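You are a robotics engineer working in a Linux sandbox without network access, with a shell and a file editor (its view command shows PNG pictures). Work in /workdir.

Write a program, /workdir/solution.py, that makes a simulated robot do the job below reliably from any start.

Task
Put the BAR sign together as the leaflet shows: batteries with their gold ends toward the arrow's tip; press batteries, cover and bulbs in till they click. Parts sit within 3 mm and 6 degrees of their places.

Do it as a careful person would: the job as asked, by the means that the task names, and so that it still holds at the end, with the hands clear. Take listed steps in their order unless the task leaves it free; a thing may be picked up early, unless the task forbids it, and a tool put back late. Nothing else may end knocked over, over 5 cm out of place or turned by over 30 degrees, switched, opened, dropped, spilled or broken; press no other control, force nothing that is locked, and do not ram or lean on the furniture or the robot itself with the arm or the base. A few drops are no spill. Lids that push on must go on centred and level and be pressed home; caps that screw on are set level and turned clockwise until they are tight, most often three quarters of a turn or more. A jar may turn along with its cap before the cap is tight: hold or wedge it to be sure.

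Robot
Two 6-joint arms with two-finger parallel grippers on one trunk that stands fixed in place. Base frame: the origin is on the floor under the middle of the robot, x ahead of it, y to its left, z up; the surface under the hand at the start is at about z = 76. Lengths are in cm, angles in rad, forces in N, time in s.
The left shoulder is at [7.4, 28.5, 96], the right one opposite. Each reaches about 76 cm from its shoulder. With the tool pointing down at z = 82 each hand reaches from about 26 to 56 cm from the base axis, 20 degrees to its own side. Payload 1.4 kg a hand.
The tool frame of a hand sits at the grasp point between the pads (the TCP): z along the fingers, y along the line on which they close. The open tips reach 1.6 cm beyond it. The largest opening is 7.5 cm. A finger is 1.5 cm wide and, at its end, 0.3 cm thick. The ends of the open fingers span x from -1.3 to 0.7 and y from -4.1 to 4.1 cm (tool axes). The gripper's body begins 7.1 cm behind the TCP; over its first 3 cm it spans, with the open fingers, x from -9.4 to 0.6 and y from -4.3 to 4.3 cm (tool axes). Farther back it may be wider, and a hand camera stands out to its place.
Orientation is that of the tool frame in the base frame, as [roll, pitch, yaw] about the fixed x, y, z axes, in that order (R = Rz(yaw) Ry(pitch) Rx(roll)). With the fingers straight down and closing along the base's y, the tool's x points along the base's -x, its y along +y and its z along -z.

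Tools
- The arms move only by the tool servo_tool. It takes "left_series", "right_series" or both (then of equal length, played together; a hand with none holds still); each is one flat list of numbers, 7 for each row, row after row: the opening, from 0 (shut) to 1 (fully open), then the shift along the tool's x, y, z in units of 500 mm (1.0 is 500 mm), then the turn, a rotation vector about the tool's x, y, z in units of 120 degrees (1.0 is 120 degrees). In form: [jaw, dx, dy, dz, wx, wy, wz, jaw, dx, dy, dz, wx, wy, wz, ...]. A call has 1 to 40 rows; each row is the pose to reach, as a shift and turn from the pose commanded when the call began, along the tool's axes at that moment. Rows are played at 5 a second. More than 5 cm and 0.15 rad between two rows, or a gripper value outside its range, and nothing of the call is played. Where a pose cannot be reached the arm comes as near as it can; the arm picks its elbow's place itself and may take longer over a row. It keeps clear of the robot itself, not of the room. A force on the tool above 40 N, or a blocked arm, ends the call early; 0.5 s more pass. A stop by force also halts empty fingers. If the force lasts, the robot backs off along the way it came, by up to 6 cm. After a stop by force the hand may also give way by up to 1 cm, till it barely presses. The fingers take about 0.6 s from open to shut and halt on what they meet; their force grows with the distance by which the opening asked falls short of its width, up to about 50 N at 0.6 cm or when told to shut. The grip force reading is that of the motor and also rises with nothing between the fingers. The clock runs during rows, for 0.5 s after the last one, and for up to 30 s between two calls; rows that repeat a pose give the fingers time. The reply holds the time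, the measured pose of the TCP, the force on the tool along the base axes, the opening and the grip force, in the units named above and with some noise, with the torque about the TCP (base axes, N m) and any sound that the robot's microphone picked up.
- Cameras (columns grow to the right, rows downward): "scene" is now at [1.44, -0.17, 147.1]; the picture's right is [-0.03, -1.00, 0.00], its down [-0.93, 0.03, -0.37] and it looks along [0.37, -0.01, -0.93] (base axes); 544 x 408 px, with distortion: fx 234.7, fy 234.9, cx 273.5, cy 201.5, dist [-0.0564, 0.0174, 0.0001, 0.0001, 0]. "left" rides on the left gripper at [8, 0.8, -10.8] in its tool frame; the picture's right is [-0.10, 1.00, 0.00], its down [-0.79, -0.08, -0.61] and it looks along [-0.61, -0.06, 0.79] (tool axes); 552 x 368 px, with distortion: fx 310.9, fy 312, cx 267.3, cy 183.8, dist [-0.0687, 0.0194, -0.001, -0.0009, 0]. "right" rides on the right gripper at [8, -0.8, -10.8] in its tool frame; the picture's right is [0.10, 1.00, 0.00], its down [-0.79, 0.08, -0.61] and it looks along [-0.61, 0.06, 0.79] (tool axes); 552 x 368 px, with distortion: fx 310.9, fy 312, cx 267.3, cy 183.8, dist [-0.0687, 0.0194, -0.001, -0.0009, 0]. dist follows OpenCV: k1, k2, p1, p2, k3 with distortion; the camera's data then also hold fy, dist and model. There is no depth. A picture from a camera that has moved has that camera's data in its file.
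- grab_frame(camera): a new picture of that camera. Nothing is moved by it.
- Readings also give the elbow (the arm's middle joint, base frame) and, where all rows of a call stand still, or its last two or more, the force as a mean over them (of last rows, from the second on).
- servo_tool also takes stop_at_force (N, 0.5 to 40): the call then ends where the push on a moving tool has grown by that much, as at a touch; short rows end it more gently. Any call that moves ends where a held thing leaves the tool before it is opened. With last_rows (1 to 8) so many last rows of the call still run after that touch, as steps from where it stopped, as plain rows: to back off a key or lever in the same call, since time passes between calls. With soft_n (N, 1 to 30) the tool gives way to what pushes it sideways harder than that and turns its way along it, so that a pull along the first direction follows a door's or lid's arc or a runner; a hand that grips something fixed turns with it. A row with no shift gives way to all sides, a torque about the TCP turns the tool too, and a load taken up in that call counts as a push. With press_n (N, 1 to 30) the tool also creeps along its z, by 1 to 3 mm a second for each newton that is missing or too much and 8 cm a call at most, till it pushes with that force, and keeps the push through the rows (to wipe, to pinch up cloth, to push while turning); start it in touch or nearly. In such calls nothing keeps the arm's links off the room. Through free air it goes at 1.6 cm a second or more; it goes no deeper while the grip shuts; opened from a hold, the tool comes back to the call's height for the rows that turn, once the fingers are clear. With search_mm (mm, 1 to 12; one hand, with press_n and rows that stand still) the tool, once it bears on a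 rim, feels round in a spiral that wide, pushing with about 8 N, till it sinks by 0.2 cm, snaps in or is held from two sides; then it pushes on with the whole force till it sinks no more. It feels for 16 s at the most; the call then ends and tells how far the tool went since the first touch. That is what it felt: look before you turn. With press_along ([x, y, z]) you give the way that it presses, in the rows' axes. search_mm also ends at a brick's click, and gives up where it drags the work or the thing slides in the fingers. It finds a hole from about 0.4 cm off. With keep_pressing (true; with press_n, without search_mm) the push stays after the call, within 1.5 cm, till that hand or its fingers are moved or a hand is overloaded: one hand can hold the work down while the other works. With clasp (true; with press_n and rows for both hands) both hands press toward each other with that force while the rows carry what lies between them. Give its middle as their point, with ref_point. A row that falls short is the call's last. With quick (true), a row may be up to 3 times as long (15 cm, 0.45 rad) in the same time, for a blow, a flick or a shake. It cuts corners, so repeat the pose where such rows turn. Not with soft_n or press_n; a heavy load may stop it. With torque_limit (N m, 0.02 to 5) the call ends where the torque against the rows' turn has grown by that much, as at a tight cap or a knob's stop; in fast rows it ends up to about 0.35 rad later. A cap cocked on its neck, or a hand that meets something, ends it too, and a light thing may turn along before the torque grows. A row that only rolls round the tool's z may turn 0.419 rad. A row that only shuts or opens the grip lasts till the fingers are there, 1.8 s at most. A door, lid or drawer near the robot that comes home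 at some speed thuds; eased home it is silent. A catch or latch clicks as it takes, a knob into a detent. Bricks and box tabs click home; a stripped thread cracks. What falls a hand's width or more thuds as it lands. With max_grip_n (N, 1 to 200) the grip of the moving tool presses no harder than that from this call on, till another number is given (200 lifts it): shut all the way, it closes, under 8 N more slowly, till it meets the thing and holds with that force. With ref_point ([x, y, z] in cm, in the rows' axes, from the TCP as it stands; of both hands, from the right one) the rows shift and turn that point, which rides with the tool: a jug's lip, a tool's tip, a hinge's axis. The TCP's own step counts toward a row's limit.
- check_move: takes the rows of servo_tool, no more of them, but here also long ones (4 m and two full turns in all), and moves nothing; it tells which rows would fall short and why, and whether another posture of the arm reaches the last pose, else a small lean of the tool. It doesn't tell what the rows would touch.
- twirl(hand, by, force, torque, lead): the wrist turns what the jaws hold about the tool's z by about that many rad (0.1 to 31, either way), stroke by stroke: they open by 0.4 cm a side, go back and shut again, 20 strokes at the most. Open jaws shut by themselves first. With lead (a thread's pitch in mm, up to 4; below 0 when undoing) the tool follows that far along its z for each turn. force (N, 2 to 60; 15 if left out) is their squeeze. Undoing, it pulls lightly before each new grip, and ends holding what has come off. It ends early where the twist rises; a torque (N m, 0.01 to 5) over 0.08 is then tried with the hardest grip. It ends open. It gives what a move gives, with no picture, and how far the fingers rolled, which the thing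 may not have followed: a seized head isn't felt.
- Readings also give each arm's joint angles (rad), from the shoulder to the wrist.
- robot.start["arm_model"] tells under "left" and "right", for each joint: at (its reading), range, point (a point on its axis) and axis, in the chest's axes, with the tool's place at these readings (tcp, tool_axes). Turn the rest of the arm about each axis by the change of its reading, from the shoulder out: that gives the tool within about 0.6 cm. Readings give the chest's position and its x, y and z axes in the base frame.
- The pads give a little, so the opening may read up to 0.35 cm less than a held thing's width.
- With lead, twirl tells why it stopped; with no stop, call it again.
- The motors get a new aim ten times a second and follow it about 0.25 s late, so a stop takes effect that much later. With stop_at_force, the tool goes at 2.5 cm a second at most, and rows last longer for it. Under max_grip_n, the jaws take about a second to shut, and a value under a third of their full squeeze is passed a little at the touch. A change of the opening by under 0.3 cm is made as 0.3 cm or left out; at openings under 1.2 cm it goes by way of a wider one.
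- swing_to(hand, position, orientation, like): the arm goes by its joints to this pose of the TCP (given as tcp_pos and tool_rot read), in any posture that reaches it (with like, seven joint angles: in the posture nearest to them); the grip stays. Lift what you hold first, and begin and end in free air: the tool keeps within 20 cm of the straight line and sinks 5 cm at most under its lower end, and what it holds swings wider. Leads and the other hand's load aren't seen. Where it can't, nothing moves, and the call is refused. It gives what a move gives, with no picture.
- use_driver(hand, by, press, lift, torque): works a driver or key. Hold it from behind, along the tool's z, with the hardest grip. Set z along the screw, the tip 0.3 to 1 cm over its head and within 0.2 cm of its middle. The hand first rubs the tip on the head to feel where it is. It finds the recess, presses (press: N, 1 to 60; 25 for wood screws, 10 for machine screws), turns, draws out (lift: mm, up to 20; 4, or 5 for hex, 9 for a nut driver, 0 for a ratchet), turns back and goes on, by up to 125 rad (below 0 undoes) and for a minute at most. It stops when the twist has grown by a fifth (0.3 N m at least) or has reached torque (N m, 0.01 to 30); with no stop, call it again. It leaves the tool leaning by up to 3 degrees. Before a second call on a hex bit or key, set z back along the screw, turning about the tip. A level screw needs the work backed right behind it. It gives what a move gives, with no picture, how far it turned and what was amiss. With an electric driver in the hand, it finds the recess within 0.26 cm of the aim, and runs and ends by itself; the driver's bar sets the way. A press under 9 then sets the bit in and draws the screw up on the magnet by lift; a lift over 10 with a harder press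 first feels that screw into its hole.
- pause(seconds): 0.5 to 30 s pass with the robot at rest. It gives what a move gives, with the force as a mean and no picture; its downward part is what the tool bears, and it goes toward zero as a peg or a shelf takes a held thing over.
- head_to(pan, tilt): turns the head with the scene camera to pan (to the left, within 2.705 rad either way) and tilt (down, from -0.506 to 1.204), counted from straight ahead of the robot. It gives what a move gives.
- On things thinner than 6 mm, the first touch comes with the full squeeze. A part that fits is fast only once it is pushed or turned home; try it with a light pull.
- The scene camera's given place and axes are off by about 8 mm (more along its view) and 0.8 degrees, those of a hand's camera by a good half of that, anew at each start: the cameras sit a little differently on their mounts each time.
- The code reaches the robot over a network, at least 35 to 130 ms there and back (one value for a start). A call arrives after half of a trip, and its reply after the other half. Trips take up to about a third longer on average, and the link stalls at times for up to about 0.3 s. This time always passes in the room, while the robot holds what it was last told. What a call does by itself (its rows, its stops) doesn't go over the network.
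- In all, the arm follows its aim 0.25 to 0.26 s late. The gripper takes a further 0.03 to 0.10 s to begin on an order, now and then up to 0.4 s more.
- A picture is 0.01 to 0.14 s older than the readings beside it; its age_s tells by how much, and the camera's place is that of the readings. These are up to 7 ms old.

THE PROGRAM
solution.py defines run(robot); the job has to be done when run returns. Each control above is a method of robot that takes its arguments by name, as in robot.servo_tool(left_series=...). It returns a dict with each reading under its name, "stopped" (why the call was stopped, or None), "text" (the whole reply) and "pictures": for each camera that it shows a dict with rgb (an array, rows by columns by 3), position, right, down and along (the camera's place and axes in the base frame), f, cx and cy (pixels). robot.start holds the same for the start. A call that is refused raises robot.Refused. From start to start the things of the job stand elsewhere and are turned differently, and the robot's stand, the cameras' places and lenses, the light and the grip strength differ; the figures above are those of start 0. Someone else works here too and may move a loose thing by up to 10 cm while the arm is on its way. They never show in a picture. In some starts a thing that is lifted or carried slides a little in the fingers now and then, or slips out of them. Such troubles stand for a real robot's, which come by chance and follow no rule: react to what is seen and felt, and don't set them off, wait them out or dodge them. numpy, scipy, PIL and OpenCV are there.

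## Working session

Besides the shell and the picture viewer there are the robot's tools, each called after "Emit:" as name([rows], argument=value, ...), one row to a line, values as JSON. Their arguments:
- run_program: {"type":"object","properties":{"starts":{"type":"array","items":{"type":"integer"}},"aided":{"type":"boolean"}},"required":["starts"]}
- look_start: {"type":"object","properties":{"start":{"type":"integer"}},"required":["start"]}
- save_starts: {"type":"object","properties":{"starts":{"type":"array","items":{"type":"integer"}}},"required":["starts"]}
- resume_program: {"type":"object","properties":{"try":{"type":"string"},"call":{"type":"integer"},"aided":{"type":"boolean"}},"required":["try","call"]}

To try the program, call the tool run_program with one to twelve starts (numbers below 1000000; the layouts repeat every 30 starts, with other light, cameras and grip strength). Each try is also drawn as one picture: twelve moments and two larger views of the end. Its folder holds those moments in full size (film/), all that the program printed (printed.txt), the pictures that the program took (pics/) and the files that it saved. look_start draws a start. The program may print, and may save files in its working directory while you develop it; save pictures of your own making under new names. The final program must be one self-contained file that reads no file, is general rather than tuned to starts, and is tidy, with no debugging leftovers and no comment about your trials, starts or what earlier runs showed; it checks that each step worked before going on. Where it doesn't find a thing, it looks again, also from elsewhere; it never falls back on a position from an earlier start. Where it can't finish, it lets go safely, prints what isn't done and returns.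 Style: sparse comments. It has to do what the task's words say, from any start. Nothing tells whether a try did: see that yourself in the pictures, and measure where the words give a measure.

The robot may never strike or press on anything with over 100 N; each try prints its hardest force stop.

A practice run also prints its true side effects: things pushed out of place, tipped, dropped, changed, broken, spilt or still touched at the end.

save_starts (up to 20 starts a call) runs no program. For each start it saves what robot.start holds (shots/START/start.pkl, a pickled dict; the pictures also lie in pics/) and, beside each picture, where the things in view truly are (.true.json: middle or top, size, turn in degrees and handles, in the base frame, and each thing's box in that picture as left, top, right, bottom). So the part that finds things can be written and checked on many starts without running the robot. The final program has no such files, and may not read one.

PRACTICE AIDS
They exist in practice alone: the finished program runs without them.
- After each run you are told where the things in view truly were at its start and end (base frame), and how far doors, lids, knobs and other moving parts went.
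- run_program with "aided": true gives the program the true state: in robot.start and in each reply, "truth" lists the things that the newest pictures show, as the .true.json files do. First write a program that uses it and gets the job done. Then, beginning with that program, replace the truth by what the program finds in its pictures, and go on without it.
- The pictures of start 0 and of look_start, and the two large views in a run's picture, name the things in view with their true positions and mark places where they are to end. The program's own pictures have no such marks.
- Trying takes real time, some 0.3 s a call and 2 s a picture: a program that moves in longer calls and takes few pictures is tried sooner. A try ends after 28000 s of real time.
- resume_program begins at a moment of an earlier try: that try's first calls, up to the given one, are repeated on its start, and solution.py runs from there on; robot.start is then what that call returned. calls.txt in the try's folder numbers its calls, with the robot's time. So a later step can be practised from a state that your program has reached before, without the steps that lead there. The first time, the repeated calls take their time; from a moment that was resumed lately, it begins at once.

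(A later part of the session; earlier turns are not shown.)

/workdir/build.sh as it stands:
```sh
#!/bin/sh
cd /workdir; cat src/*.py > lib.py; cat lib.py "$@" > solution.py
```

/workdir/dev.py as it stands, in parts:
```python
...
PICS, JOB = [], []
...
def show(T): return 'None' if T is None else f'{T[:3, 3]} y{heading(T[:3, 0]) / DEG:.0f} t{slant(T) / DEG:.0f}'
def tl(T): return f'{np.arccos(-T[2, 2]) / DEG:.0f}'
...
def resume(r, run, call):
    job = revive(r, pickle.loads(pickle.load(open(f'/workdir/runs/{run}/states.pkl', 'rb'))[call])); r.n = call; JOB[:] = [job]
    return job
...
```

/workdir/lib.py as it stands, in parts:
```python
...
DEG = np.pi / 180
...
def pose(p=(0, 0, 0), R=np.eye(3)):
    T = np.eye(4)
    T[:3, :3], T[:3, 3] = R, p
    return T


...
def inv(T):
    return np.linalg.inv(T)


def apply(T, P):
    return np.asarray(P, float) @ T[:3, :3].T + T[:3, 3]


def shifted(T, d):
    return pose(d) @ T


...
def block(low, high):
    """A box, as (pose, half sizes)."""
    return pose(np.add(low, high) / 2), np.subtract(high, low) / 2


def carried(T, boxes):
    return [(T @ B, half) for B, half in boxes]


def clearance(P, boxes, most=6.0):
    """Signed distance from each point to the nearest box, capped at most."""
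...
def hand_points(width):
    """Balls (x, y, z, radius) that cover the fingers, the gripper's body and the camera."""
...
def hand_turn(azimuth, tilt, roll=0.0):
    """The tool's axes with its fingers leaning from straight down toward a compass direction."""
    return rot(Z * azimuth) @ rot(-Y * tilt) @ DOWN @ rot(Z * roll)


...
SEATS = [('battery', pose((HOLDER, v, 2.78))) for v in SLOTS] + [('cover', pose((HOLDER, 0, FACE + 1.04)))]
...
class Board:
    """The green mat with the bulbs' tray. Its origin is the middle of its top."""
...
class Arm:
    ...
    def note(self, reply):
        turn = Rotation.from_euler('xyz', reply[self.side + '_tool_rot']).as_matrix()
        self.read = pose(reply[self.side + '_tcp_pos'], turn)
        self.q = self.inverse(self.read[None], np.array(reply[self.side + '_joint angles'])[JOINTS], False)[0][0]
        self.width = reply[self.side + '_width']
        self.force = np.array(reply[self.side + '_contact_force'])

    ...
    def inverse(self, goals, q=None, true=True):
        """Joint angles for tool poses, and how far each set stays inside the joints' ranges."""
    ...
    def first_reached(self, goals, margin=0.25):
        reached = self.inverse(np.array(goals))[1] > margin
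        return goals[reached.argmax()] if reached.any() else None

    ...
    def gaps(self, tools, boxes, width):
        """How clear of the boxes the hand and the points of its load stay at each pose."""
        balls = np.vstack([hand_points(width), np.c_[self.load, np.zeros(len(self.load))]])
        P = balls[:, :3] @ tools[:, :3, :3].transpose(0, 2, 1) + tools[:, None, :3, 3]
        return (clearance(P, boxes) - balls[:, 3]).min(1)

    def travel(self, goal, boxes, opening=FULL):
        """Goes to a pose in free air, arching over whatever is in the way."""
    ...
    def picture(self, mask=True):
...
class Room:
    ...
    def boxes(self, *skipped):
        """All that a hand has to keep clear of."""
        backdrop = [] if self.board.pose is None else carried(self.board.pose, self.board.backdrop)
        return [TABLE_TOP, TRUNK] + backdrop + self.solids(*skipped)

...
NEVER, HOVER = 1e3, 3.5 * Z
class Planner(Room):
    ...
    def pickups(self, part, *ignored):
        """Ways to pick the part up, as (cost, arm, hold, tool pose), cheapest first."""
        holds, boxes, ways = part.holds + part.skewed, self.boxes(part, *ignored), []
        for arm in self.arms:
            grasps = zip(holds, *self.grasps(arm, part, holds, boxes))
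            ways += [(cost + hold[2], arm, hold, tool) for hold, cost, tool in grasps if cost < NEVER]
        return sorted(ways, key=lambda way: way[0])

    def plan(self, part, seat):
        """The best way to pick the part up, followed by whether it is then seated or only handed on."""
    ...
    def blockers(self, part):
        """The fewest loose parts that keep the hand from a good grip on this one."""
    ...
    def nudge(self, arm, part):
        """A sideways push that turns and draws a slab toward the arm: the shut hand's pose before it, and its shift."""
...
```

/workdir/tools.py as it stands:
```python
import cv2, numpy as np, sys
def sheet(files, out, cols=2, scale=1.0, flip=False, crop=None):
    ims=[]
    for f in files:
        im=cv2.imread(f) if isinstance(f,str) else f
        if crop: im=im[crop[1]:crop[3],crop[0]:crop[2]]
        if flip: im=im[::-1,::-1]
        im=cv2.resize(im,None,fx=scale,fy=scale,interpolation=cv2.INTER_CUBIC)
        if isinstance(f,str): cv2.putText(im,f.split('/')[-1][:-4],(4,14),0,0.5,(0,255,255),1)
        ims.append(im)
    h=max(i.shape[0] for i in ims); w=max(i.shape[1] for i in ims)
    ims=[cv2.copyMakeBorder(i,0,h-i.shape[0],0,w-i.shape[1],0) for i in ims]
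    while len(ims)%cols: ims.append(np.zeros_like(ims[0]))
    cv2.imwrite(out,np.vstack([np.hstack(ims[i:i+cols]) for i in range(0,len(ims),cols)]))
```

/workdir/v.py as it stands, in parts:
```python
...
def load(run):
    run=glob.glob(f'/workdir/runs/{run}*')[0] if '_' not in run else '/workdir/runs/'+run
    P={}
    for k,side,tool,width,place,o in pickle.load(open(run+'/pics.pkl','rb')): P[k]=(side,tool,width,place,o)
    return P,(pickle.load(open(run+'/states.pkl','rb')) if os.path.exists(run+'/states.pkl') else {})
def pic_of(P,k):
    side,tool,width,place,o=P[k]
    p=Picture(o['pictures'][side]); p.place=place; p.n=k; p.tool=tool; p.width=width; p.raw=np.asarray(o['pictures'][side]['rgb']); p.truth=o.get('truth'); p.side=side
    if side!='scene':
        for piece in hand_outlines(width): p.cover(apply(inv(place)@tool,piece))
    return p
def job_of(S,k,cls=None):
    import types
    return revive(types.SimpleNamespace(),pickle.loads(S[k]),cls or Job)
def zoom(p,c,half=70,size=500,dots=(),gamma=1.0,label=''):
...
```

```bash
cd /workdir && cat > q3.py <<'E'
from v import *
P,S=load('040_start64')
L={n:(name,kw,o) for n,name,kw,o in pickle.load(open('runs/040_start64/log.pkl','rb'))}
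for ks in (102,103,115,116,126,127,156,157,171,172,184,185,201,202,214,215,227):
    kp=max(k for k in S if k<ks)
    job=job_of(S,kp); arm=job.arms[1]; arm.note(L[ks][2]); T=arm.tool
    balls=hand_points(7.5); W=apply(T,balls[:,:3]); B=apply(inv(job.board.pose),W)
    g=clearance(B,job.board.backdrop[2:])-balls[:,3]; i=g.argmin()
    j=np.flatnonzero((balls[:,2]==-6.3)&(balls[:,1]>6)&(balls[:,0]<0))[0]
    print(ks,round(g.min(),2),balls[i],B[i],'corner',B[j],L[ks][2]['right_contact_force'])
job=job_of(S,108)
ims=[]
for k,half in ((106,40),(108,130),(110,130),(101,180)):
    p=pic_of(P,k)
    box=carried(job.board.pose,job.board.backdrop[2:])[0]
    lo,hi=np.array((11.7,16.2,-1.2)),np.array((27.6,30,13.5))
    C=np.array(list(itertools.product(*zip(lo,hi))))
    D=np.vstack([np.linspace(a,b,30) for a in C for b in C if (a!=b).sum()==1])
    D=apply(job.board.pose,D); D=D[apply(inv(p.place),D)[:,2]>2]
    c=apply(job.board.pose,np.array((25,17,9.))) if k==106 else (np.array((276,184.)) if k!=101 else np.array((400,184.)))
    ims.append(zoom(p,c,half=half if k==106 else 250,size=700,dots=[(D,(0,0,255))]))
cv2.imwrite('v/a.png',np.vstack([np.hstack(ims[:2]),np.hstack(ims[2:])]))
E
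python3 q3.py
```

```text
102 0.49 [-3.51  5.03 -2.5   0.  ] [27.61 15.71  8.18] corner [25.15 15.12 12.6 ] [-5.1, 0.5, 5.0]
103 0.44 [-3.51  5.03 -2.5   0.  ] [27.41 15.76  8.12] corner [24.96 15.13 12.54] [-16.4, -0.2, 5.5]
115 -0.23 [-4.22  5.42 -3.4   0.  ] [26.98 16.43 10.83] corner [25.02 16.01 14.16] [-8.9, 1.0, 7.0]
116 -0.3 [-4.22  5.42 -3.4   0.  ] [26.77 16.5  10.77] corner [24.8  16.06 14.09] [-10.0, 0.1, 6.6]
126 -0.06 [-3.51  5.03 -2.5   0.  ] [27.54 16.33  9.43] corner [25.19 15.87 13.93] [-4.5, 1.0, 5.3]
127 -0.16 [-3.51  5.03 -2.5   0.  ] [27.33 16.36  9.39] corner [24.98 15.92 13.89] [-5.9, 0.2, 6.0]
156 0.11 [-3.51  5.03 -2.5   0.  ] [27.42 16.09  7.63] corner [24.79 15.62 11.97] [-1.2, -0.7, 2.6]
157 0.08 [-3.51  5.03 -2.5   0.  ] [27.42 16.12  7.59] corner [24.8  15.63 11.93] [-6.2, 1.1, 2.3]
171 -0.28 [-4.22  5.42 -3.4   0.  ] [27.   16.48 10.58] corner [25.18 16.16 14.  ] [-5.1, 0.7, 5.1]
172 -0.45 [-4.22  5.42 -3.4   0.  ] [26.79 16.65 10.57] corner [24.95 16.32 13.98] [-10.6, -0.8, 6.8]
184 0.29 [-2.89  4.68 -1.7   0.  ] [27.62 15.91  6.45] corner [24.38 15.83 11.7 ] [-1.7, 0.1, 2.8]
185 0.27 [-2.89  4.68 -1.7   0.  ] [27.6  15.93  6.43] corner [24.35 15.84 11.68] [-8.7, 0.1, 3.1]
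201 0.3 [-3.51  5.03 -2.5   0.  ] [27.62 15.9   7.25] corner [25.25 15.6  11.75] [-4.5, 1.4, 2.1]
202 0.13 [-3.51  5.03 -2.5   0.  ] [27.63 16.07  7.34] corner [25.24 15.76 11.83] [-9.6, 0.9, 4.2]
214 -0.23 [-4.22  5.42 -3.4   0.  ] [26.81 16.43  9.3 ] corner [24.79 16.23 12.62] [-6.2, 1.1, 4.1]
215 -0.28 [-4.22  5.42 -3.4   0.  ] [26.87 16.48  9.34] corner [24.84 16.25 12.65] [2.1, 0.0, 3.7]
227 0.38 [-2.89  4.68 -1.7   0.  ] [27.67 15.82  5.98] corner [24.4  15.53 11.2 ] [8.6, 0.7, -0.4]
```

View /workdir/v/a.png

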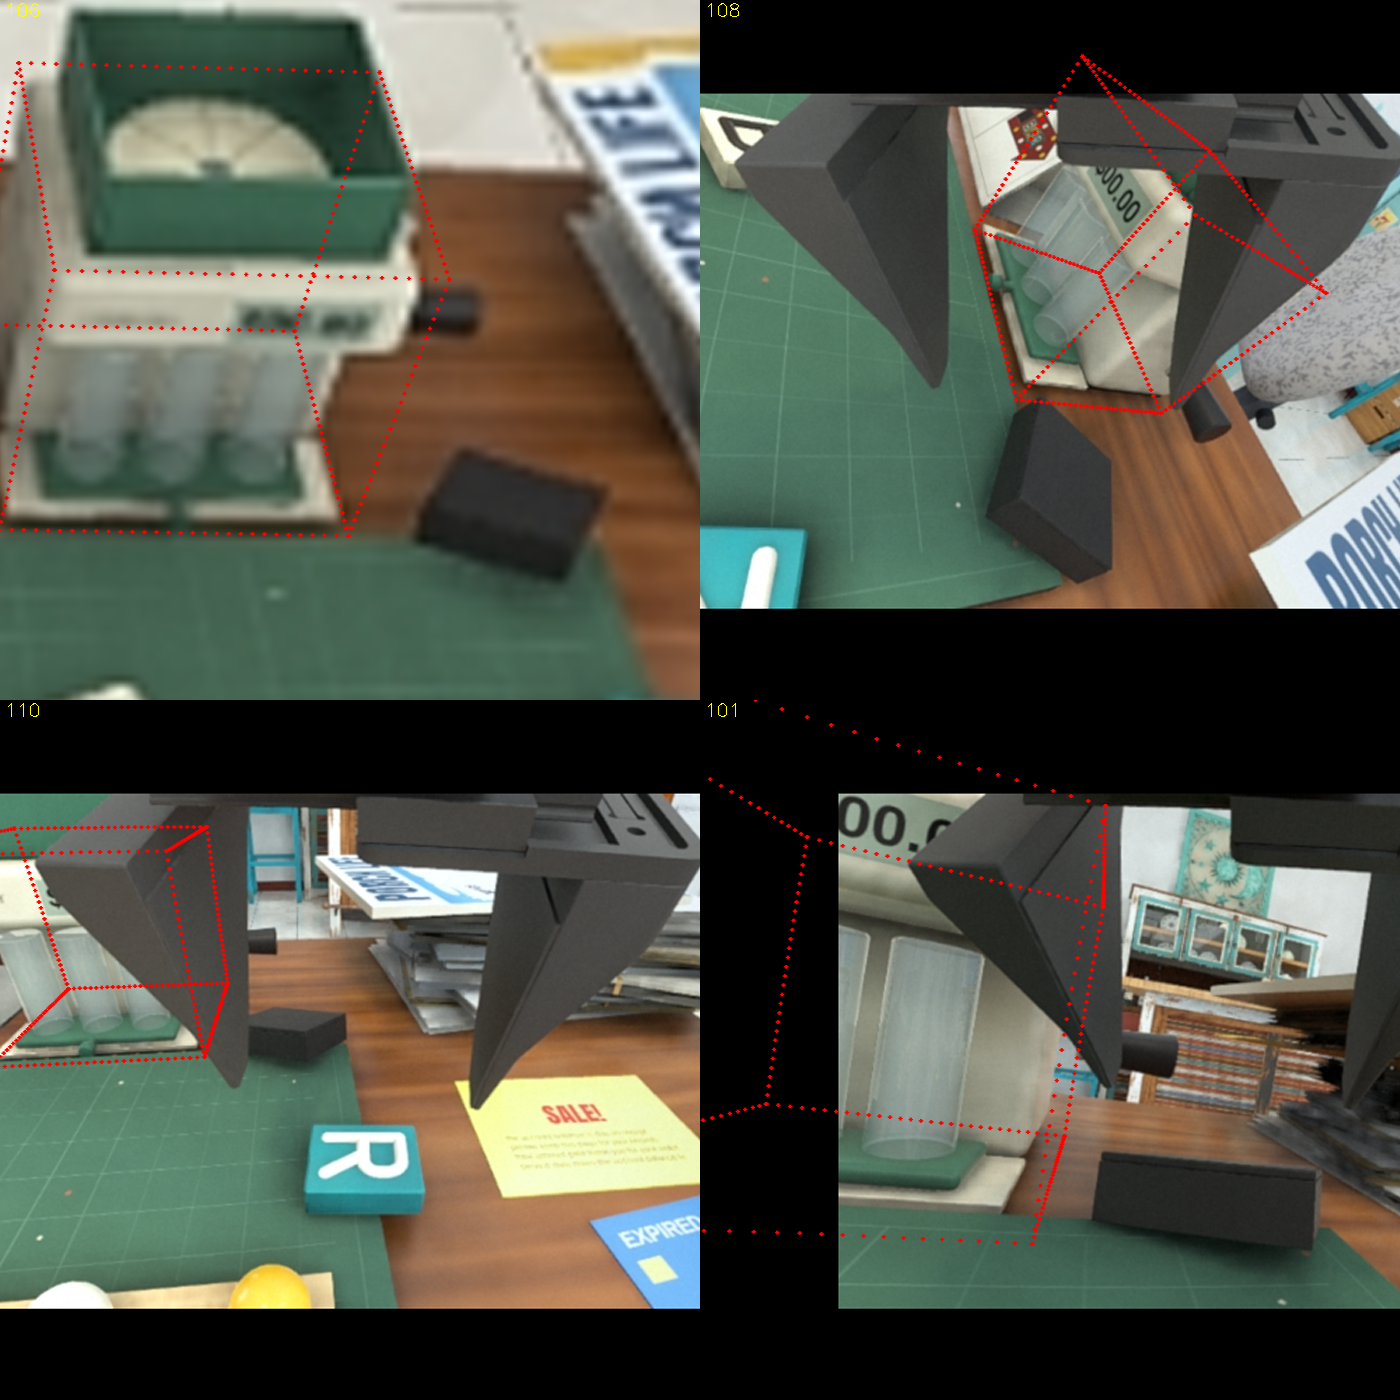

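```bash
cd /workdir && cat > q4.py <<'E'
from v import *
import time
for run,ks in (('035_start64',[99]),('040_start64',[110,123,179,222])):
  P,S=load(run)
  for k in ks:
    for m in (0,0.5,0.9,1.3):
        job=job_of(S,k); job.shunned=()
        base=[block((-70, 18, 4), (70, 40, 30)), block((-40, 16, -2), (26, 40, 4)), block((11.7, 16.2, -2), (27.6, 40, 13.5))]
        Board.backdrop=base+([block((11.7-m,16.2-m,6),(27.6+m,40,14))] if m else [])
        part=job.parts[2]; t=time.time()
        ways=job.pickups(part)
        w=job.plan(part,SEATS[2][1])
        print(run,k,m,len(ways),w and (round(w[0],1),w[1].side,tl(w[3]),round(w[2][1],2),w[3][:3,3],w[3][:3,0]),round(time.time()-t,1))
        if not w: print('   nudge',job.nudge(job.arms[1],part))
E
python3 q4.py
```

```text
035_start64 99 0 5 (np.float64(17.3), 'right', '51', np.float64(7.0), array([ 69.4 , -36.74,  79.88]), array([-0.61,  0.15, -0.77])) 0.3
035_start64 99 0.5 0 None 0.1
   nudge (None, None)
035_start64 99 0.9 0 None 0.1
   nudge (None, None)
035_start64 99 1.3 0 None 0.1
   nudge (None, None)
040_start64 110 0 5 (np.float64(17.3), 'right', '51', np.float64(7.0), array([ 69.39, -36.85,  79.88]), array([-0.62,  0.15, -0.77])) 0.3
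040_start64 110 0.5 0 None 0.1
   nudge (array([[ -0.37,  -0.46,   0.8 ,  71.02],
       [ -0.93,   0.19,  -0.32, -32.78],
       [ -0.  ,  -0.87,  -0.5 ,  79.05],
       [  0.  ,   0.  ,   0.  ,   1.  ]]), array([-1.79, -1.46,  0.  ]))
040_start64 110 0.9 0 None 0.1
   nudge (array([[  0.14,  -0.62,   0.78,  71.21],
       [ -0.99,  -0.08,   0.11, -32.89],
       [ -0.  ,  -0.78,  -0.62,  79.21],
       [  0.  ,   0.  ,   0.  ,   1.  ]]), array([-2.04, -1.89,  0.  ]))
040_start64 110 1.3 0 None 0.1
   nudge (array([[  0.14,  -0.62,   0.78,  71.21],
       [ -0.99,  -0.08,   0.11, -32.89],
       [ -0.  ,  -0.78,  -0.62,  79.21],
       [  0.  ,   0.  ,   0.  ,   1.  ]]), array([-2.04, -1.89,  0.  ]))
040_start64 123 0 4 (np.float64(17.6), 'right', '51', np.float64(7.0), array([ 69.42, -36.85,  79.84]), array([-0.61,  0.15, -0.77])) 0.2
040_start64 123 0.5 0 None 0.1
   nudge (array([[  0.14,  -0.62,   0.78,  71.26],
       [ -0.99,  -0.08,   0.11, -32.9 ],
       [ -0.  ,  -0.78,  -0.62,  79.17],
       [  0.  ,   0.  ,   0.  ,   1.  ]]), array([-2.05, -1.88,  0.  ]))
040_start64 123 0.9 0 None 0.1
   nudge (array([[  0.14,  -0.62,   0.78,  71.26],
       [ -0.99,  -0.08,   0.11, -32.9 ],
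       [ -0.  ,  -0.78,  -0.62,  79.17],
       [  0.  ,   0.  ,   0.  ,   1.  ]]), array([-2.05, -1.88,  0.  ]))
040_start64 123 1.3 0 None 0.1
   nudge (array([[  0.14,  -0.62,   0.78,  71.26],
       [ -0.99,  -0.08,   0.11, -32.9 ],
       [ -0.  ,  -0.78,  -0.62,  79.17],
       [  0.  ,   0.  ,   0.  ,   1.  ]]), array([-2.05, -1.88,  0.  ]))
040_start64 179 0 5 (np.float64(17.2), 'right', '51', np.float64(7.0), array([ 69.39, -36.83,  79.89]), array([-0.62,  0.15, -0.77])) 0.3
040_start64 179 0.5 0 None 0.1
   nudge (array([[ -0.37,  -0.46,   0.8 ,  71.02],
       [ -0.93,   0.19,  -0.32, -32.76],
       [ -0.  ,  -0.87,  -0.5 ,  79.07],
       [  0.  ,   0.  ,   0.  ,   1.  ]]), array([-1.79, -1.46,  0.  ]))
040_start64 179 0.9 0 None 0.1
   nudge (array([[  0.14,  -0.62,   0.78,  71.22],
       [ -0.99,  -0.08,   0.11, -32.88],
       [ -0.  ,  -0.78,  -0.62,  79.23],
       [  0.  ,   0.  ,   0.  ,   1.  ]]), array([-2.04, -1.89,  0.  ]))
040_start64 179 1.3 0 None 0.1
   nudge (array([[  0.14,  -0.62,   0.78,  71.22],
       [ -0.99,  -0.08,   0.11, -32.88],
       [ -0.  ,  -0.78,  -0.62,  79.23],
       [  0.  ,   0.  ,   0.  ,   1.  ]]), array([-2.04, -1.89,  0.  ]))
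040_start64 222 0 5 (np.float64(17.9), 'right', '51', np.float64(7.0), array([ 69.42, -36.92,  79.87]), array([-0.62,  0.15, -0.77])) 0.2
040_start64 222 0.5 1 (np.float64(23.0), 'right', '56', np.float64(7.0), array([ 69.52, -36.9 ,  80.36]), array([-0.55,  0.12, -0.82])) 0.2
040_start64 222 0.9 0 None 0.1
   nudge (array([[  0.14,  -0.62,   0.78,  71.25],
       [ -0.99,  -0.08,   0.11, -32.96],
       [ -0.  ,  -0.78,  -0.62,  79.2 ],
       [  0.  ,   0.  ,   0.  ,   1.  ]]), array([-2.04, -1.89,  0.  ]))
040_start64 222 1.3 0 None 0.1
   nudge (array([[  0.14,  -0.62,   0.78,  71.25],
       [ -0.99,  -0.08,   0.11, -32.96],
       [ -0.  ,  -0.78,  -0.62,  79.2 ],
       [  0.  ,   0.  ,   0.  ,   1.  ]]), array([-2.04, -1.89,  0.  ]))
```

```bash
cd /workdir && cat > xr.py <<'E'
def main(r):
    job = resume(r, '040_start64', 114); r.n = 116
    left, right = job.arms
    right.note(r.start)
    r.grab_frame(camera='right'); PICS.append((r.n, 'right', right.tool, right.width, right.tool @ right.mount, r.last))
    r.grab_frame(camera='scene')
    for place, az in (((52, -6, 93), -50), ((58, -2, 94), -62)):
        goal = left.first_reached([pose(place, hand_turn(az * DEG, t * DEG, roll)) for t in (40, 35, 45, 30) for roll in (np.pi, 2.6, -2.6, 2.0, -2.0)], 0.1)
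        print(place, goal)
        if goal is not None:
            left.travel(goal, job.boxes()); left.picture()
E
./build.sh dev.py xr.py
```

```text
(no output)
```

Emit:
resume_program(try="040_start64", call=116, aided=true)

```text
start 64: the program ran to its end; ended at 218 s after 6 calls; force stops 0; side effects: coin sorter is still touched; picture: runs/041_start64/film.png
truly, at the start (base frame, cm): cream letter tile middle [57.1, -20.1, 78.2], turned -66.0 degrees; yellow letter tile middle [58.2, -30.6, 78.2], turned 88.0 degrees; teal letter tile middle [57.5, -43.5, 78.2], turned 173.0 degrees; yellow globe bulb middle [43.9, -21.5, 79.9], turned -90.0 degrees; yellow globe bulb middle [49.7, -21.5, 79.9], turned -90.0 degrees; white globe bulb middle [43.9, -33.5, 79.9], turned -90.0 degrees; white globe bulb middle [49.7, -33.5, 79.9], turned -90.0 degrees; yellow globe bulb middle [49.7, -27.5, 79.9], turned -90.0 degrees; yellow globe bulb middle [49.7, -39.5, 79.9], turned -90.0 degrees; white globe bulb middle [43.9, -39.5, 79.9], turned -90.0 degrees; yellow globe bulb middle [43.9, -27.5, 79.9], turned -90.0 degrees; battery middle [42.2, 10.6, 77.9], turned -99.0 degrees; battery middle [40.7, 29.3, 77.9], turned -168.0 degrees; battery cover middle [71.0, -39.7, 78.2], turned 59.0 degrees; blunt pencil middle [42.5, -65.1, 76.4], turned -91.0 degrees; blunt pencil middle [44.7, -65.1, 76.4], turned -90.0 degrees
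truly, at the end (base frame, cm): cream letter tile middle [57.1, -20.1, 78.2], turned -66.0 degrees; teal letter tile middle [57.5, -43.5, 78.2], turned 173.0 degrees; yellow globe bulb middle [43.9, -21.5, 79.9], turned -90.0 degrees; yellow globe bulb middle [49.7, -21.5, 79.9], turned -90.0 degrees; white globe bulb middle [43.9, -33.5, 79.9], turned -90.0 degrees; white globe bulb middle [49.7, -33.5, 79.9], turned -90.0 degrees; yellow globe bulb middle [49.7, -27.5, 79.9], turned -90.0 degrees; yellow globe bulb middle [49.7, -39.5, 79.9], turned -90.0 degrees; white globe bulb middle [43.9, -39.5, 79.9], turned -90.0 degrees; yellow globe bulb middle [43.9, -27.5, 79.9], turned -90.0 degrees; battery middle [54.5, 28.4, 79.9], turned -91.0 degrees; battery middle [57.5, 28.4, 79.9], turned -90.0 degrees; battery cover middle [71.0, -39.7, 78.1], turned 59.0 degrees; coin sorter crank middle [80.6, -35.8, 83.3], turned to 0.0 degrees (shut 0.0, open 360.0); coin tube rack middle [74.7, -25.4, 80.4], slid to 0.0 (shut 0.0, open 4.0); coin sorter middle [79.2, -25.2, 85.0], turned -88.0 degrees
truly, parts that move: coin sorter crank turns from 0 (shut) to 360 (open) degrees: -0 at the start, -0 to -0 on the way, 0 at the end; coin tube rack slides from 0 (shut) to 40 (open) mm: 0 at the start, 0 to 0 on the way, 0 at the end
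```

```bash
cd /workdir && cat runs/041_start64/out.txt; cat > q2.py <<'E'
from v import *
P,S=load('041_start64'); print(sorted(P))
ks=[k for k in sorted(P) if P[k][0]=='left']
job=job_of(S,ks[-1]); arm=job.arms[1]
D=[(apply(arm.tool,hand_points(7.5)[:,:3]),(0,0,255))]
ims=[]
for k in ks:
    p=pic_of(P,k)
    a=zoom(p,(71,-30,90),half=90,size=700); b=zoom(p,(71,-30,90),half=90,size=700,dots=D)
    ims.append(np.hstack([a[::-1,::-1],b[::-1,::-1]]))
cv2.imwrite('v/a.png',np.vstack(ims))
E
python3 q2.py
```

```text
(52, -6, 93) [[-0.49 -0.77  0.41 52.  ]
 [-0.83  0.27 -0.49 -6.  ]
 [ 0.27 -0.58 -0.77 93.  ]
 [ 0.    0.    0.    1.  ]]
(58, -2, 94) [[-0.65 -0.69  0.3  58.  ]
 [-0.71  0.42 -0.57 -2.  ]
 [ 0.27 -0.58 -0.77 94.  ]
 [ 0.    0.    0.    1.  ]]
[117, 118, 120, 122]
```

View /workdir/v/a.png

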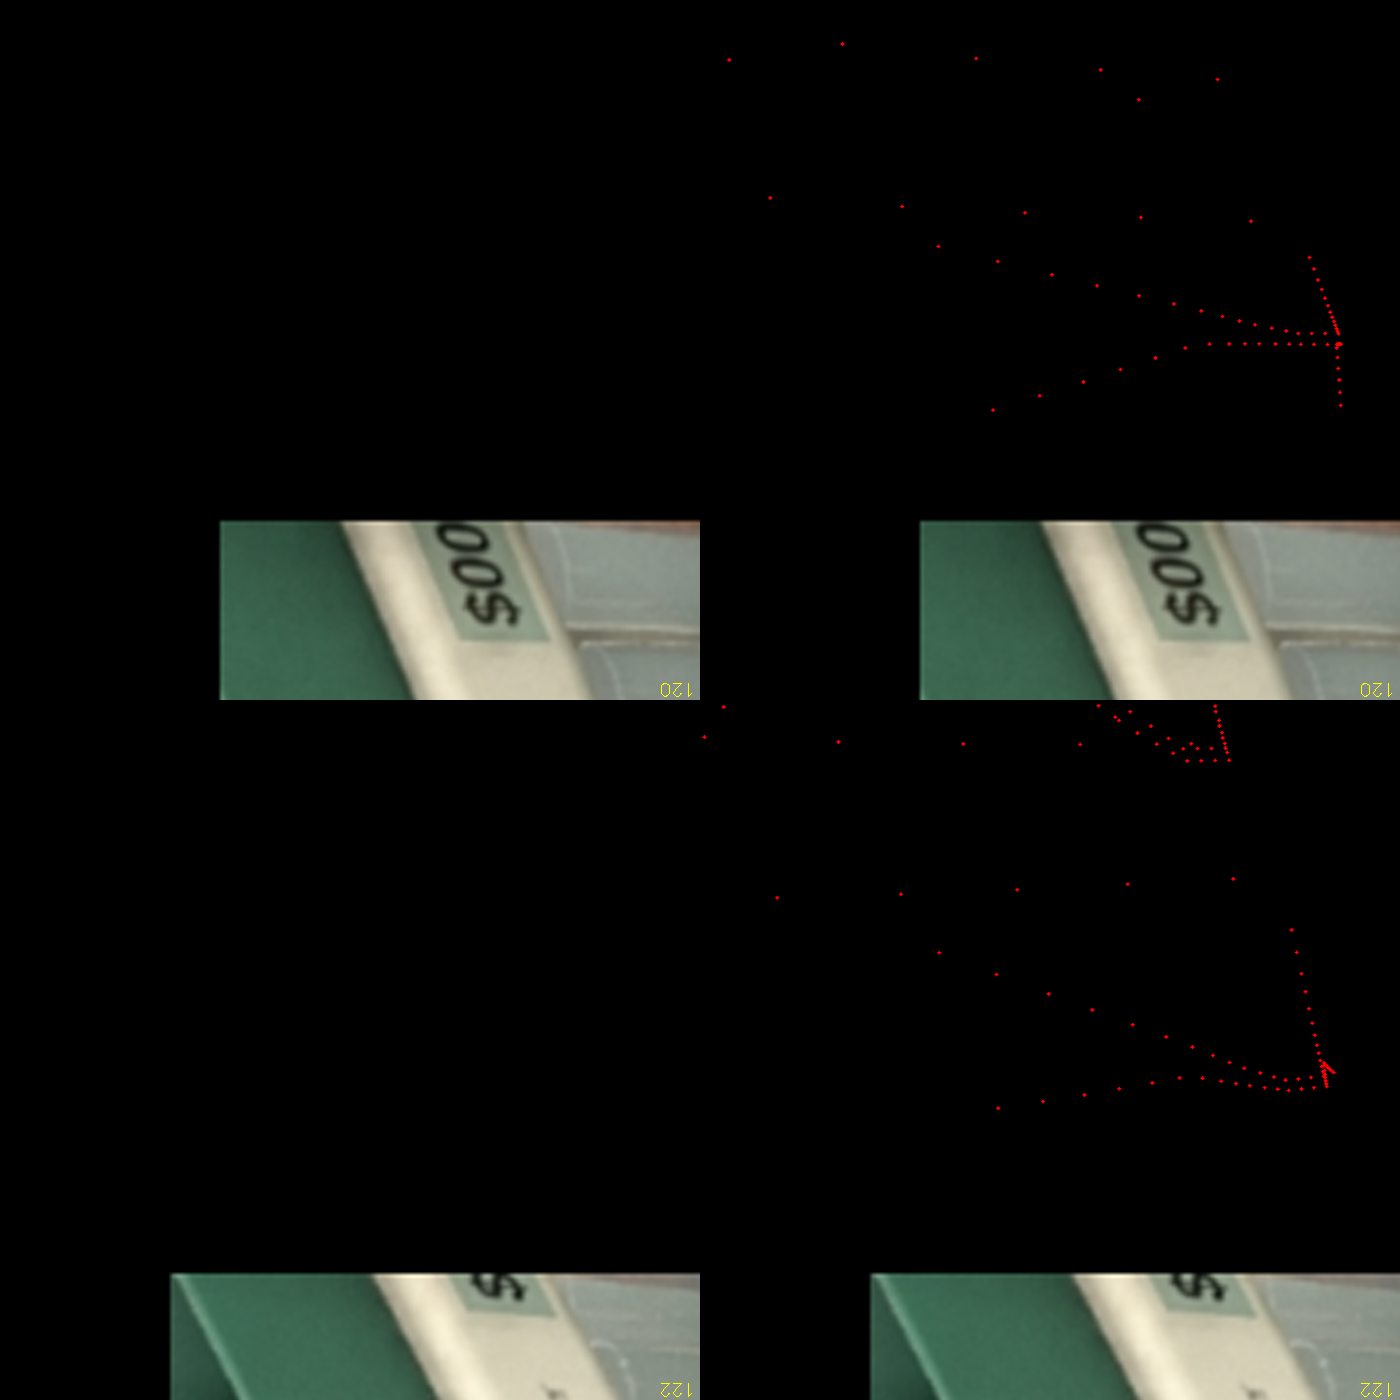

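```bash
cd /workdir && ls runs/041_start64/film runs/041_start64; python3 - <<'E'
import cv2
im=cv2.imread('/workdir/runs/041_start64/film.png'); print(im.shape)
E
```

```text
runs/041_start64:
calls.txt
film
film.png
log.pkl
out.txt
pics
pics.pkl
printed.txt
solution.py
states.pkl

runs/041_start64/film:
00_170s.png
01_170s.png
02_180s.png
03_180s.png
04_193s.png
05_193s.png
06_203s.png
07_203s.png
08_209s.png
09_209s.png
10_218s.png
11_218s.png
(1000, 1280, 3)
```

View /workdir/runs/041_start64/film.png

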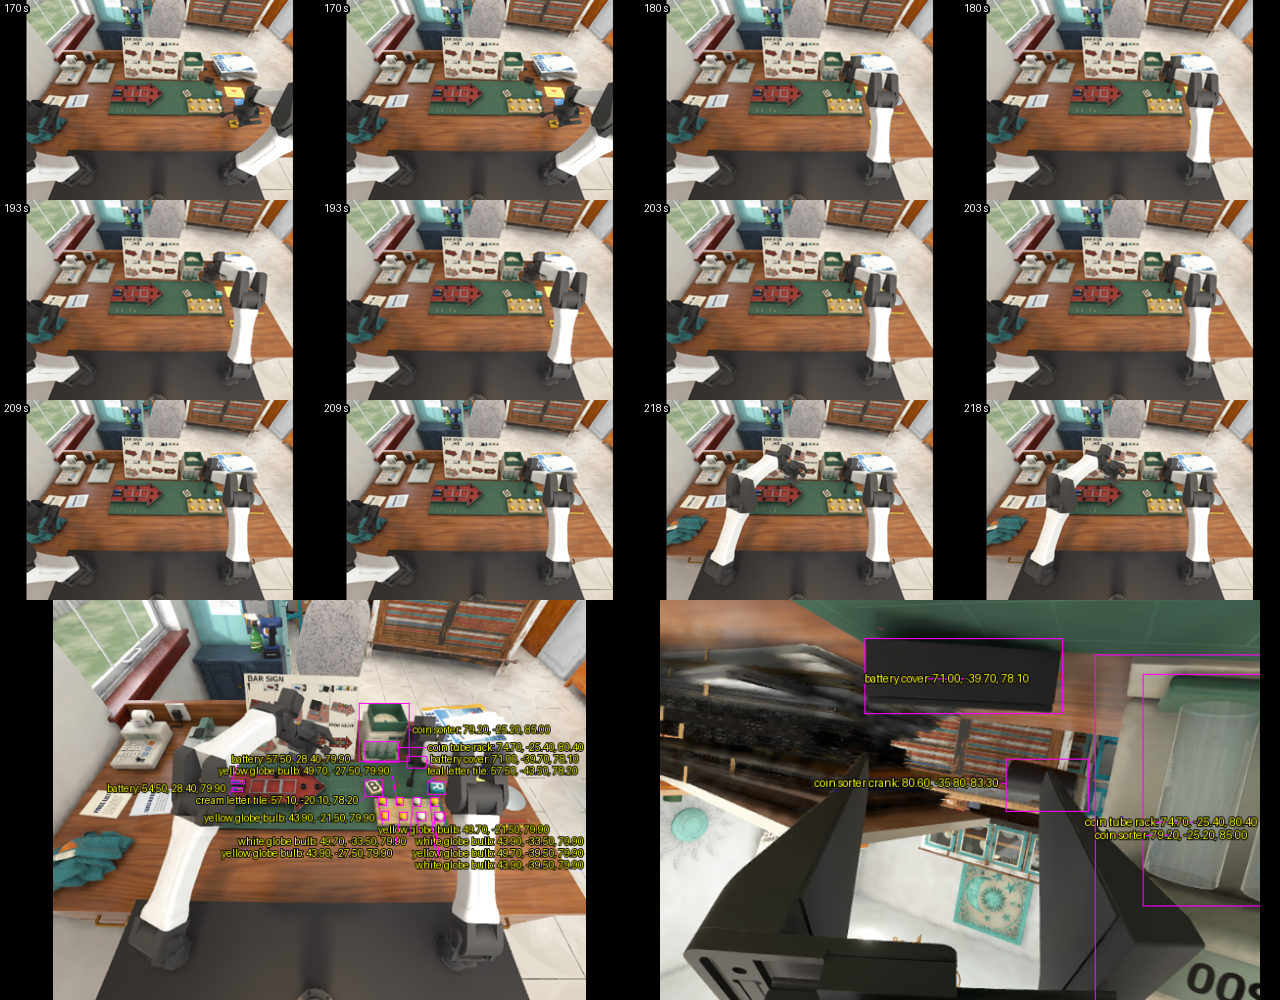

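```bash
cd /workdir && cat > q4.py <<'E'
from v import *
import time
base=[block((-70, 18, 4), (70, 40, 30)), block((-40, 16, -2), (26, 40, 4)), block((11.7, 16.2, -2), (27.6, 40, 13.5))]
Board.backdrop=base+[block((11,15.2,7),(28.4,40,18))]
for run,ks in (('035_start64',[99]),('040_start64',[110,123,134,147,164,179,222])):
  P,S=load(run)
  for k in ks:
        job=job_of(S,k); job.shunned=()
        part=job.parts[2]; t=time.time()
        w=job.plan(part,SEATS[2][1])
        T,sh=job.nudge(job.arms[1],part)
        print(run,k,show(part.pose),w and round(w[0],1),None if T is None else (T[:3,3],T[:3,0],T[:3,2],sh),[b.name for b in job.blockers(part)],round(time.time()-t,1))
E
python3 q4.py; grep -l "spot cover.*T\[7[01]" runs/*/out.txt
```

```text
035_start64 99 [ 71.41 -37.98  78.46] y59 t15 None None [] 0.7
040_start64 110 [ 71.39 -38.1   78.46] y59 t15 None (array([ 71.21, -32.89,  79.21]), array([ 0.14, -0.99, -0.  ]), array([ 0.78,  0.11, -0.62]), array([-2.04, -1.89,  0.  ])) [] 0.7
040_start64 123 [ 71.42 -38.1   78.42] y59 t15 None (array([ 71.26, -32.9 ,  79.17]), array([ 0.14, -0.99, -0.  ]), array([ 0.78,  0.11, -0.62]), array([-2.05, -1.88,  0.  ])) [] 0.7
040_start64 134 [ 71.39 -38.11  78.44] y59 t15 None (array([ 71.23, -32.9 ,  79.2 ]), array([ 0.14, -0.99, -0.  ]), array([ 0.78,  0.11, -0.62]), array([-2.05, -1.89,  0.  ])) [] 0.7
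040_start64 147 [ 71.49 -38.12  78.33] y-121 t15 None (array([ 71.32, -32.92,  79.09]), array([ 0.14, -0.99, -0.  ]), array([ 0.78,  0.11, -0.62]), array([-2.04, -1.89,  0.  ])) [] 0.7
040_start64 164 [ 71.39 -38.06  78.41] y59 t15 None (array([ 71.23, -32.86,  79.17]), array([ 0.14, -0.99, -0.  ]), array([ 0.78,  0.11, -0.62]), array([-2.05, -1.89,  0.  ])) [] 0.7
040_start64 179 [ 71.38 -38.08  78.47] y59 t15 None (array([ 71.22, -32.88,  79.23]), array([ 0.14, -0.99, -0.  ]), array([ 0.78,  0.11, -0.62]), array([-2.04, -1.89,  0.  ])) [] 0.7
040_start64 222 [ 71.42 -38.17  78.45] y59 t15 None (array([ 71.25, -32.96,  79.2 ]), array([ 0.14, -0.99, -0.  ]), array([ 0.78,  0.11, -0.62]), array([-2.04, -1.89,  0.  ])) [] 0.7
runs/021_start4/out.txt
runs/022_start5/out.txt
runs/022_start7/out.txt
runs/023_start5/out.txt
runs/025_start5/out.txt
runs/026_start3/out.txt
runs/026_start5/out.txt
runs/026_start6/out.txt
runs/027_start10/out.txt
runs/027_start3/out.txt
runs/027_start7/out.txt
runs/027_start9/out.txt
runs/028_start4/out.txt
runs/028_start9/out.txt
runs/029_start14/out.txt
runs/029_start15/out.txt
runs/031_start35/out.txt
runs/031_start36/out.txt
runs/032_start33/out.txt
runs/032_start34/out.txt
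runs/032_start37/out.txt
runs/032_start39/out.txt
runs/032_start40/out.txt
runs/032_start44/out.txt
runs/032_start45/out.txt
runs/035_start64/out.txt
runs/035_start65/out.txt
runs/035_start66/out.txt
runs/035_start69/out.txt
runs/035_start75/out.txt
runs/040_start64/out.txt
```

```bash
cd /workdir && cat > q5.py <<'E'
from v import *
import time
base=[block((-70, 18, 4), (70, 40, 30)), block((-40, 16, -2), (26, 40, 4)), block((11.7, 16.2, -2), (27.6, 40, 13.5))]
Board.backdrop=base+[block((11,15.2,7),(28.4,40,18))]
class J(Job):
    def costs(s,arm,tools,op,boxes,spare):
        c=super().costs(arm,tools,op,boxes,spare); s.calls.append((tools,c,boxes)); return c
for run,k in (('035_start64',99),('040_start64',110)):
    P,S=load(run); job=job_of(S,k,J); job.shunned=(); job.calls=[]
    part=job.parts[2]; arm=job.arms[1]
    print([(p.name,show(p.pose)) for p in job.parts[2:6]])
    job.nudge(arm,part)
    (A,ca,ba),(B,cb,bb)=job.calls
    m=arm.inverse(shifted(A,HOVER))[1]
    print(len(A),(ca<NEVER).sum(),(cb<NEVER).sum(),((ca+cb)<NEVER).sum(),(m>0.05).sum(),(m>0.015).sum())
    for i in np.flatnonzero((m>0.015)&(cb<NEVER))[:40]:
        g=[arm.gaps(A[i][None],[b],0)[0] for b in ba]; j=int(np.argmin(g))
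        print(i,A[i][:3,3],tl(A[i]),round(m[i],3),round(ca[i],1),round(cb[i],1),round(g[j],2),j,ba[j][0][:3,3])
E
python3 q5.py
```

```text
[('cover', '[ 71.41 -37.98  78.46] y59 t15'), ('tile B', '[ 57.39 -18.69  78.09] y-67 t2'), ('tile A', '[ 34.78 -46.14  76.84] y-0 t1'), ('tile R', '[ 57.68 -41.87  78.49] y174 t0')]
3600 0 596 0 1090 1162
82 [ 74.82 -38.18  78.29] 52 0.229 1003.0 0.1 -0.69 41 [ 71.41 -37.98  78.46]
83 [ 75.24 -38.45  78.29] 52 0.157 1006.8 0.1 -0.51 41 [ 71.41 -37.98  78.46]
84 [ 74.76 -37.77  78.13] 60 0.573 3001.8 6.5 -0.98 41 [ 71.41 -37.98  78.46]
85 [ 75.18 -38.04  78.13] 60 0.508 3003.3 6.5 -1.24 5 [ 83.4  -23.84  89.7 ]
108 [ 74.82 -38.05  78.29] 52 0.367 2001.9 0.8 -0.6 41 [ 71.41 -37.98  78.46]
109 [ 75.24 -38.32  78.29] 52 0.298 2006.8 0.8 -0.54 41 [ 71.41 -37.98  78.46]
114 [ 74.71 -38.06  78.13] 60 0.404 1002.4 1.9 -1.01 41 [ 71.41 -37.98  78.46]
115 [ 75.13 -38.33  78.13] 60 0.402 1003.8 1.9 -0.97 41 [ 71.41 -37.98  78.46]
118 [ 74.76 -38.46  78.13] 60 0.193 1004.8 3.8 -0.98 41 [ 71.41 -37.98  78.46]
119 [ 75.18 -38.73  78.13] 60 0.12 1008.7 3.8 -0.99 41 [ 71.41 -37.98  78.46]
138 [ 74.84 -38.31  78.29] 52 0.147 1005.8 3.3 -0.97 41 [ 71.41 -37.98  78.46]
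139 [ 75.26 -38.58  78.29] 52 0.145 2003.9 3.3 -0.78 41 [ 71.41 -37.98  78.46]
144 [ 74.74 -38.36  78.13] 60 0.21 1004.3 6.1 -0.98 41 [ 71.41 -37.98  78.46]
145 [ 75.16 -38.63  78.13] 60 0.208 1005.2 6.1 -1.03 41 [ 71.41 -37.98  78.46]
202 [ 74.83 -37.91  78.29] 52 0.293 3003.2 2.1 -0.91 5 [ 83.4  -23.84  89.7 ]
203 [ 75.25 -38.18  78.29] 52 0.296 4001.3 2.1 -1.33 5 [ 83.4  -23.84  89.7 ]
232 [ 74.82 -38.18  78.29] 52 0.229 1003.0 0.1 -0.69 41 [ 71.41 -37.98  78.46]
233 [ 75.24 -38.45  78.29] 52 0.157 1006.8 0.1 -0.51 41 [ 71.41 -37.98  78.46]
234 [ 74.76 -37.77  78.13] 60 0.573 3001.8 1.9 -0.98 41 [ 71.41 -37.98  78.46]
235 [ 75.18 -38.04  78.13] 60 0.508 3003.3 1.9 -1.24 5 [ 83.4  -23.84  89.7 ]
258 [ 74.82 -38.05  78.29] 52 0.367 2001.9 0.5 -0.6 41 [ 71.41 -37.98  78.46]
259 [ 75.24 -38.32  78.29] 52 0.298 2006.8 0.5 -0.54 41 [ 71.41 -37.98  78.46]
264 [ 74.71 -38.06  78.13] 60 0.404 1002.4 2.5 -1.01 41 [ 71.41 -37.98  78.46]
265 [ 75.13 -38.33  78.13] 60 0.402 1003.8 2.5 -0.97 41 [ 71.41 -37.98  78.46]
288 [ 74.84 -38.31  78.29] 52 0.147 1005.8 3.5 -0.97 41 [ 71.41 -37.98  78.46]
289 [ 75.26 -38.58  78.29] 52 0.145 2003.9 3.5 -0.78 41 [ 71.41 -37.98  78.46]
352 [ 74.83 -37.91  78.29] 52 0.293 3003.2 2.3 -0.91 5 [ 83.4  -23.84  89.7 ]
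353 [ 75.25 -38.18  78.29] 52 0.296 4001.3 2.3 -1.33 5 [ 83.4  -23.84  89.7 ]
382 [ 74.82 -38.18  78.29] 52 0.229 1003.0 0.1 -0.69 41 [ 71.41 -37.98  78.46]
383 [ 75.24 -38.45  78.29] 52 0.157 1006.8 0.1 -0.51 41 [ 71.41 -37.98  78.46]
384 [ 74.76 -37.77  78.13] 60 0.573 3001.8 1.7 -0.98 41 [ 71.41 -37.98  78.46]
385 [ 75.18 -38.04  78.13] 60 0.508 3003.3 1.7 -1.24 5 [ 83.4  -23.84  89.7 ]
408 [ 74.82 -38.05  78.29] 52 0.367 2001.9 0.6 -0.6 41 [ 71.41 -37.98  78.46]
409 [ 75.24 -38.32  78.29] 52 0.298 2006.8 0.6 -0.54 41 [ 71.41 -37.98  78.46]
438 [ 74.84 -38.31  78.29] 52 0.147 1005.8 3.8 -0.97 41 [ 71.41 -37.98  78.46]
439 [ 75.26 -38.58  78.29] 52 0.145 2003.9 3.8 -0.78 41 [ 71.41 -37.98  78.46]
502 [ 74.24 -38.9   78.46] 52 0.305 2003.9 1.9 -0.79 41 [ 71.41 -37.98  78.46]
503 [ 74.66 -39.17  78.46] 52 0.308 3003.2 1.9 -0.74 5 [ 83.4  -23.84  89.7 ]
532 [ 74.23 -39.17  78.46] 52 0.281 1001.7 0.1 -0.69 41 [ 71.41 -37.98  78.46]
533 [ 74.65 -39.44  78.46] 52 0.209 1003.7 0.1 -0.44 41 [ 71.41 -37.98  78.46]
[('cover', '[ 71.39 -38.1   78.46] y59 t15'), ('tile B', '[ 57.39 -18.69  78.09] y-67 t2'), ('tile A', '[ 34.78 -46.14  76.84] y-0 t1'), ('tile R', '[ 57.68 -41.87  78.49] y174 t0')]
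3600 4 598 4 1090 1164
82 [ 74.8  -38.29  78.28] 52 0.229 1003.0 0.1 -0.69 41 [ 71.39 -38.1   78.46]
83 [ 75.22 -38.56  78.28] 52 0.158 1006.5 0.1 -0.53 41 [ 71.39 -38.1   78.46]
84 [ 74.74 -37.88  78.12] 60 0.573 3001.9 6.4 -0.98 41 [ 71.39 -38.1   78.46]
85 [ 75.16 -38.15  78.12] 60 0.508 3003.3 6.4 -1.24 5 [ 83.4  -23.84  89.7 ]
108 [ 74.8  -38.16  78.28] 52 0.368 2001.8 0.8 -0.6 41 [ 71.39 -38.1   78.46]
109 [ 75.22 -38.43  78.28] 52 0.298 2006.0 0.8 -0.54 41 [ 71.39 -38.1   78.46]
114 [ 74.69 -38.17  78.12] 60 0.404 1002.5 2.0 -1.0 41 [ 71.39 -38.1   78.46]
115 [ 75.11 -38.44  78.12] 60 0.402 1003.8 2.0 -0.98 41 [ 71.39 -38.1   78.46]
118 [ 74.74 -38.57  78.12] 60 0.193 1004.8 4.1 -0.98 41 [ 71.39 -38.1   78.46]
119 [ 75.16 -38.84  78.12] 60 0.121 1008.4 4.1 -1.01 41 [ 71.39 -38.1   78.46]
138 [ 74.82 -38.43  78.28] 52 0.147 1005.6 3.3 -0.97 41 [ 71.39 -38.1   78.46]
139 [ 75.24 -38.7   78.28] 52 0.145 2003.8 3.3 -0.78 41 [ 71.39 -38.1   78.46]
144 [ 74.72 -38.47  78.12] 60 0.21 1004.4 6.5 -0.96 41 [ 71.39 -38.1   78.46]
145 [ 75.14 -38.74  78.12] 60 0.208 1005.2 6.5 -1.04 41 [ 71.39 -38.1   78.46]
202 [ 74.81 -38.02  78.28] 52 0.293 3003.0 2.2 -0.91 5 [ 83.4  -23.84  89.7 ]
203 [ 75.23 -38.29  78.28] 52 0.295 4001.3 2.2 -1.33 5 [ 83.4  -23.84  89.7 ]
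232 [ 74.8  -38.29  78.28] 52 0.229 1003.0 0.1 -0.69 41 [ 71.39 -38.1   78.46]
233 [ 75.22 -38.56  78.28] 52 0.158 1006.5 0.1 -0.53 41 [ 71.39 -38.1   78.46]
234 [ 74.74 -37.88  78.12] 60 0.573 3001.9 1.9 -0.98 41 [ 71.39 -38.1   78.46]
235 [ 75.16 -38.15  78.12] 60 0.508 3003.3 1.9 -1.24 5 [ 83.4  -23.84  89.7 ]
258 [ 74.8  -38.16  78.28] 52 0.368 2001.8 0.5 -0.6 41 [ 71.39 -38.1   78.46]
259 [ 75.22 -38.43  78.28] 52 0.298 2006.0 0.5 -0.54 41 [ 71.39 -38.1   78.46]
264 [ 74.69 -38.17  78.12] 60 0.404 1002.5 2.8 -1.0 41 [ 71.39 -38.1   78.46]
265 [ 75.11 -38.44  78.12] 60 0.402 1003.8 2.8 -0.98 41 [ 71.39 -38.1   78.46]
288 [ 74.82 -38.43  78.28] 52 0.147 1005.6 3.5 -0.97 41 [ 71.39 -38.1   78.46]
289 [ 75.24 -38.7   78.28] 52 0.145 2003.8 3.5 -0.78 41 [ 71.39 -38.1   78.46]
352 [ 74.81 -38.02  78.28] 52 0.293 3003.0 2.4 -0.91 5 [ 83.4  -23.84  89.7 ]
353 [ 75.23 -38.29  78.28] 52 0.295 4001.3 2.4 -1.33 5 [ 83.4  -23.84  89.7 ]
382 [ 74.8  -38.29  78.28] 52 0.229 1003.0 0.1 -0.69 41 [ 71.39 -38.1   78.46]
383 [ 75.22 -38.56  78.28] 52 0.158 1006.5 0.1 -0.53 41 [ 71.39 -38.1   78.46]
384 [ 74.74 -37.88  78.12] 60 0.573 3001.9 1.7 -0.98 41 [ 71.39 -38.1   78.46]
385 [ 75.16 -38.15  78.12] 60 0.508 3003.3 1.7 -1.24 5 [ 83.4  -23.84  89.7 ]
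408 [ 74.8  -38.16  78.28] 52 0.368 2001.8 0.6 -0.6 41 [ 71.39 -38.1   78.46]
409 [ 75.22 -38.43  78.28] 52 0.298 2006.0 0.6 -0.54 41 [ 71.39 -38.1   78.46]
438 [ 74.82 -38.43  78.28] 52 0.147 1005.6 3.8 -0.97 41 [ 71.39 -38.1   78.46]
439 [ 75.24 -38.7   78.28] 52 0.145 2003.8 3.8 -0.78 41 [ 71.39 -38.1   78.46]
502 [ 74.22 -39.01  78.45] 52 0.305 2003.8 1.9 -0.81 41 [ 71.39 -38.1   78.46]
503 [ 74.64 -39.28  78.45] 52 0.307 3003.1 1.9 -0.74 5 [ 83.4  -23.84  89.7 ]
532 [ 74.21 -39.28  78.45] 52 0.281 1001.7 0.1 -0.69 41 [ 71.39 -38.1   78.46]
533 [ 74.63 -39.55  78.45] 52 0.209 1003.6 0.1 -0.45 41 [ 71.39 -38.1   78.46]
```

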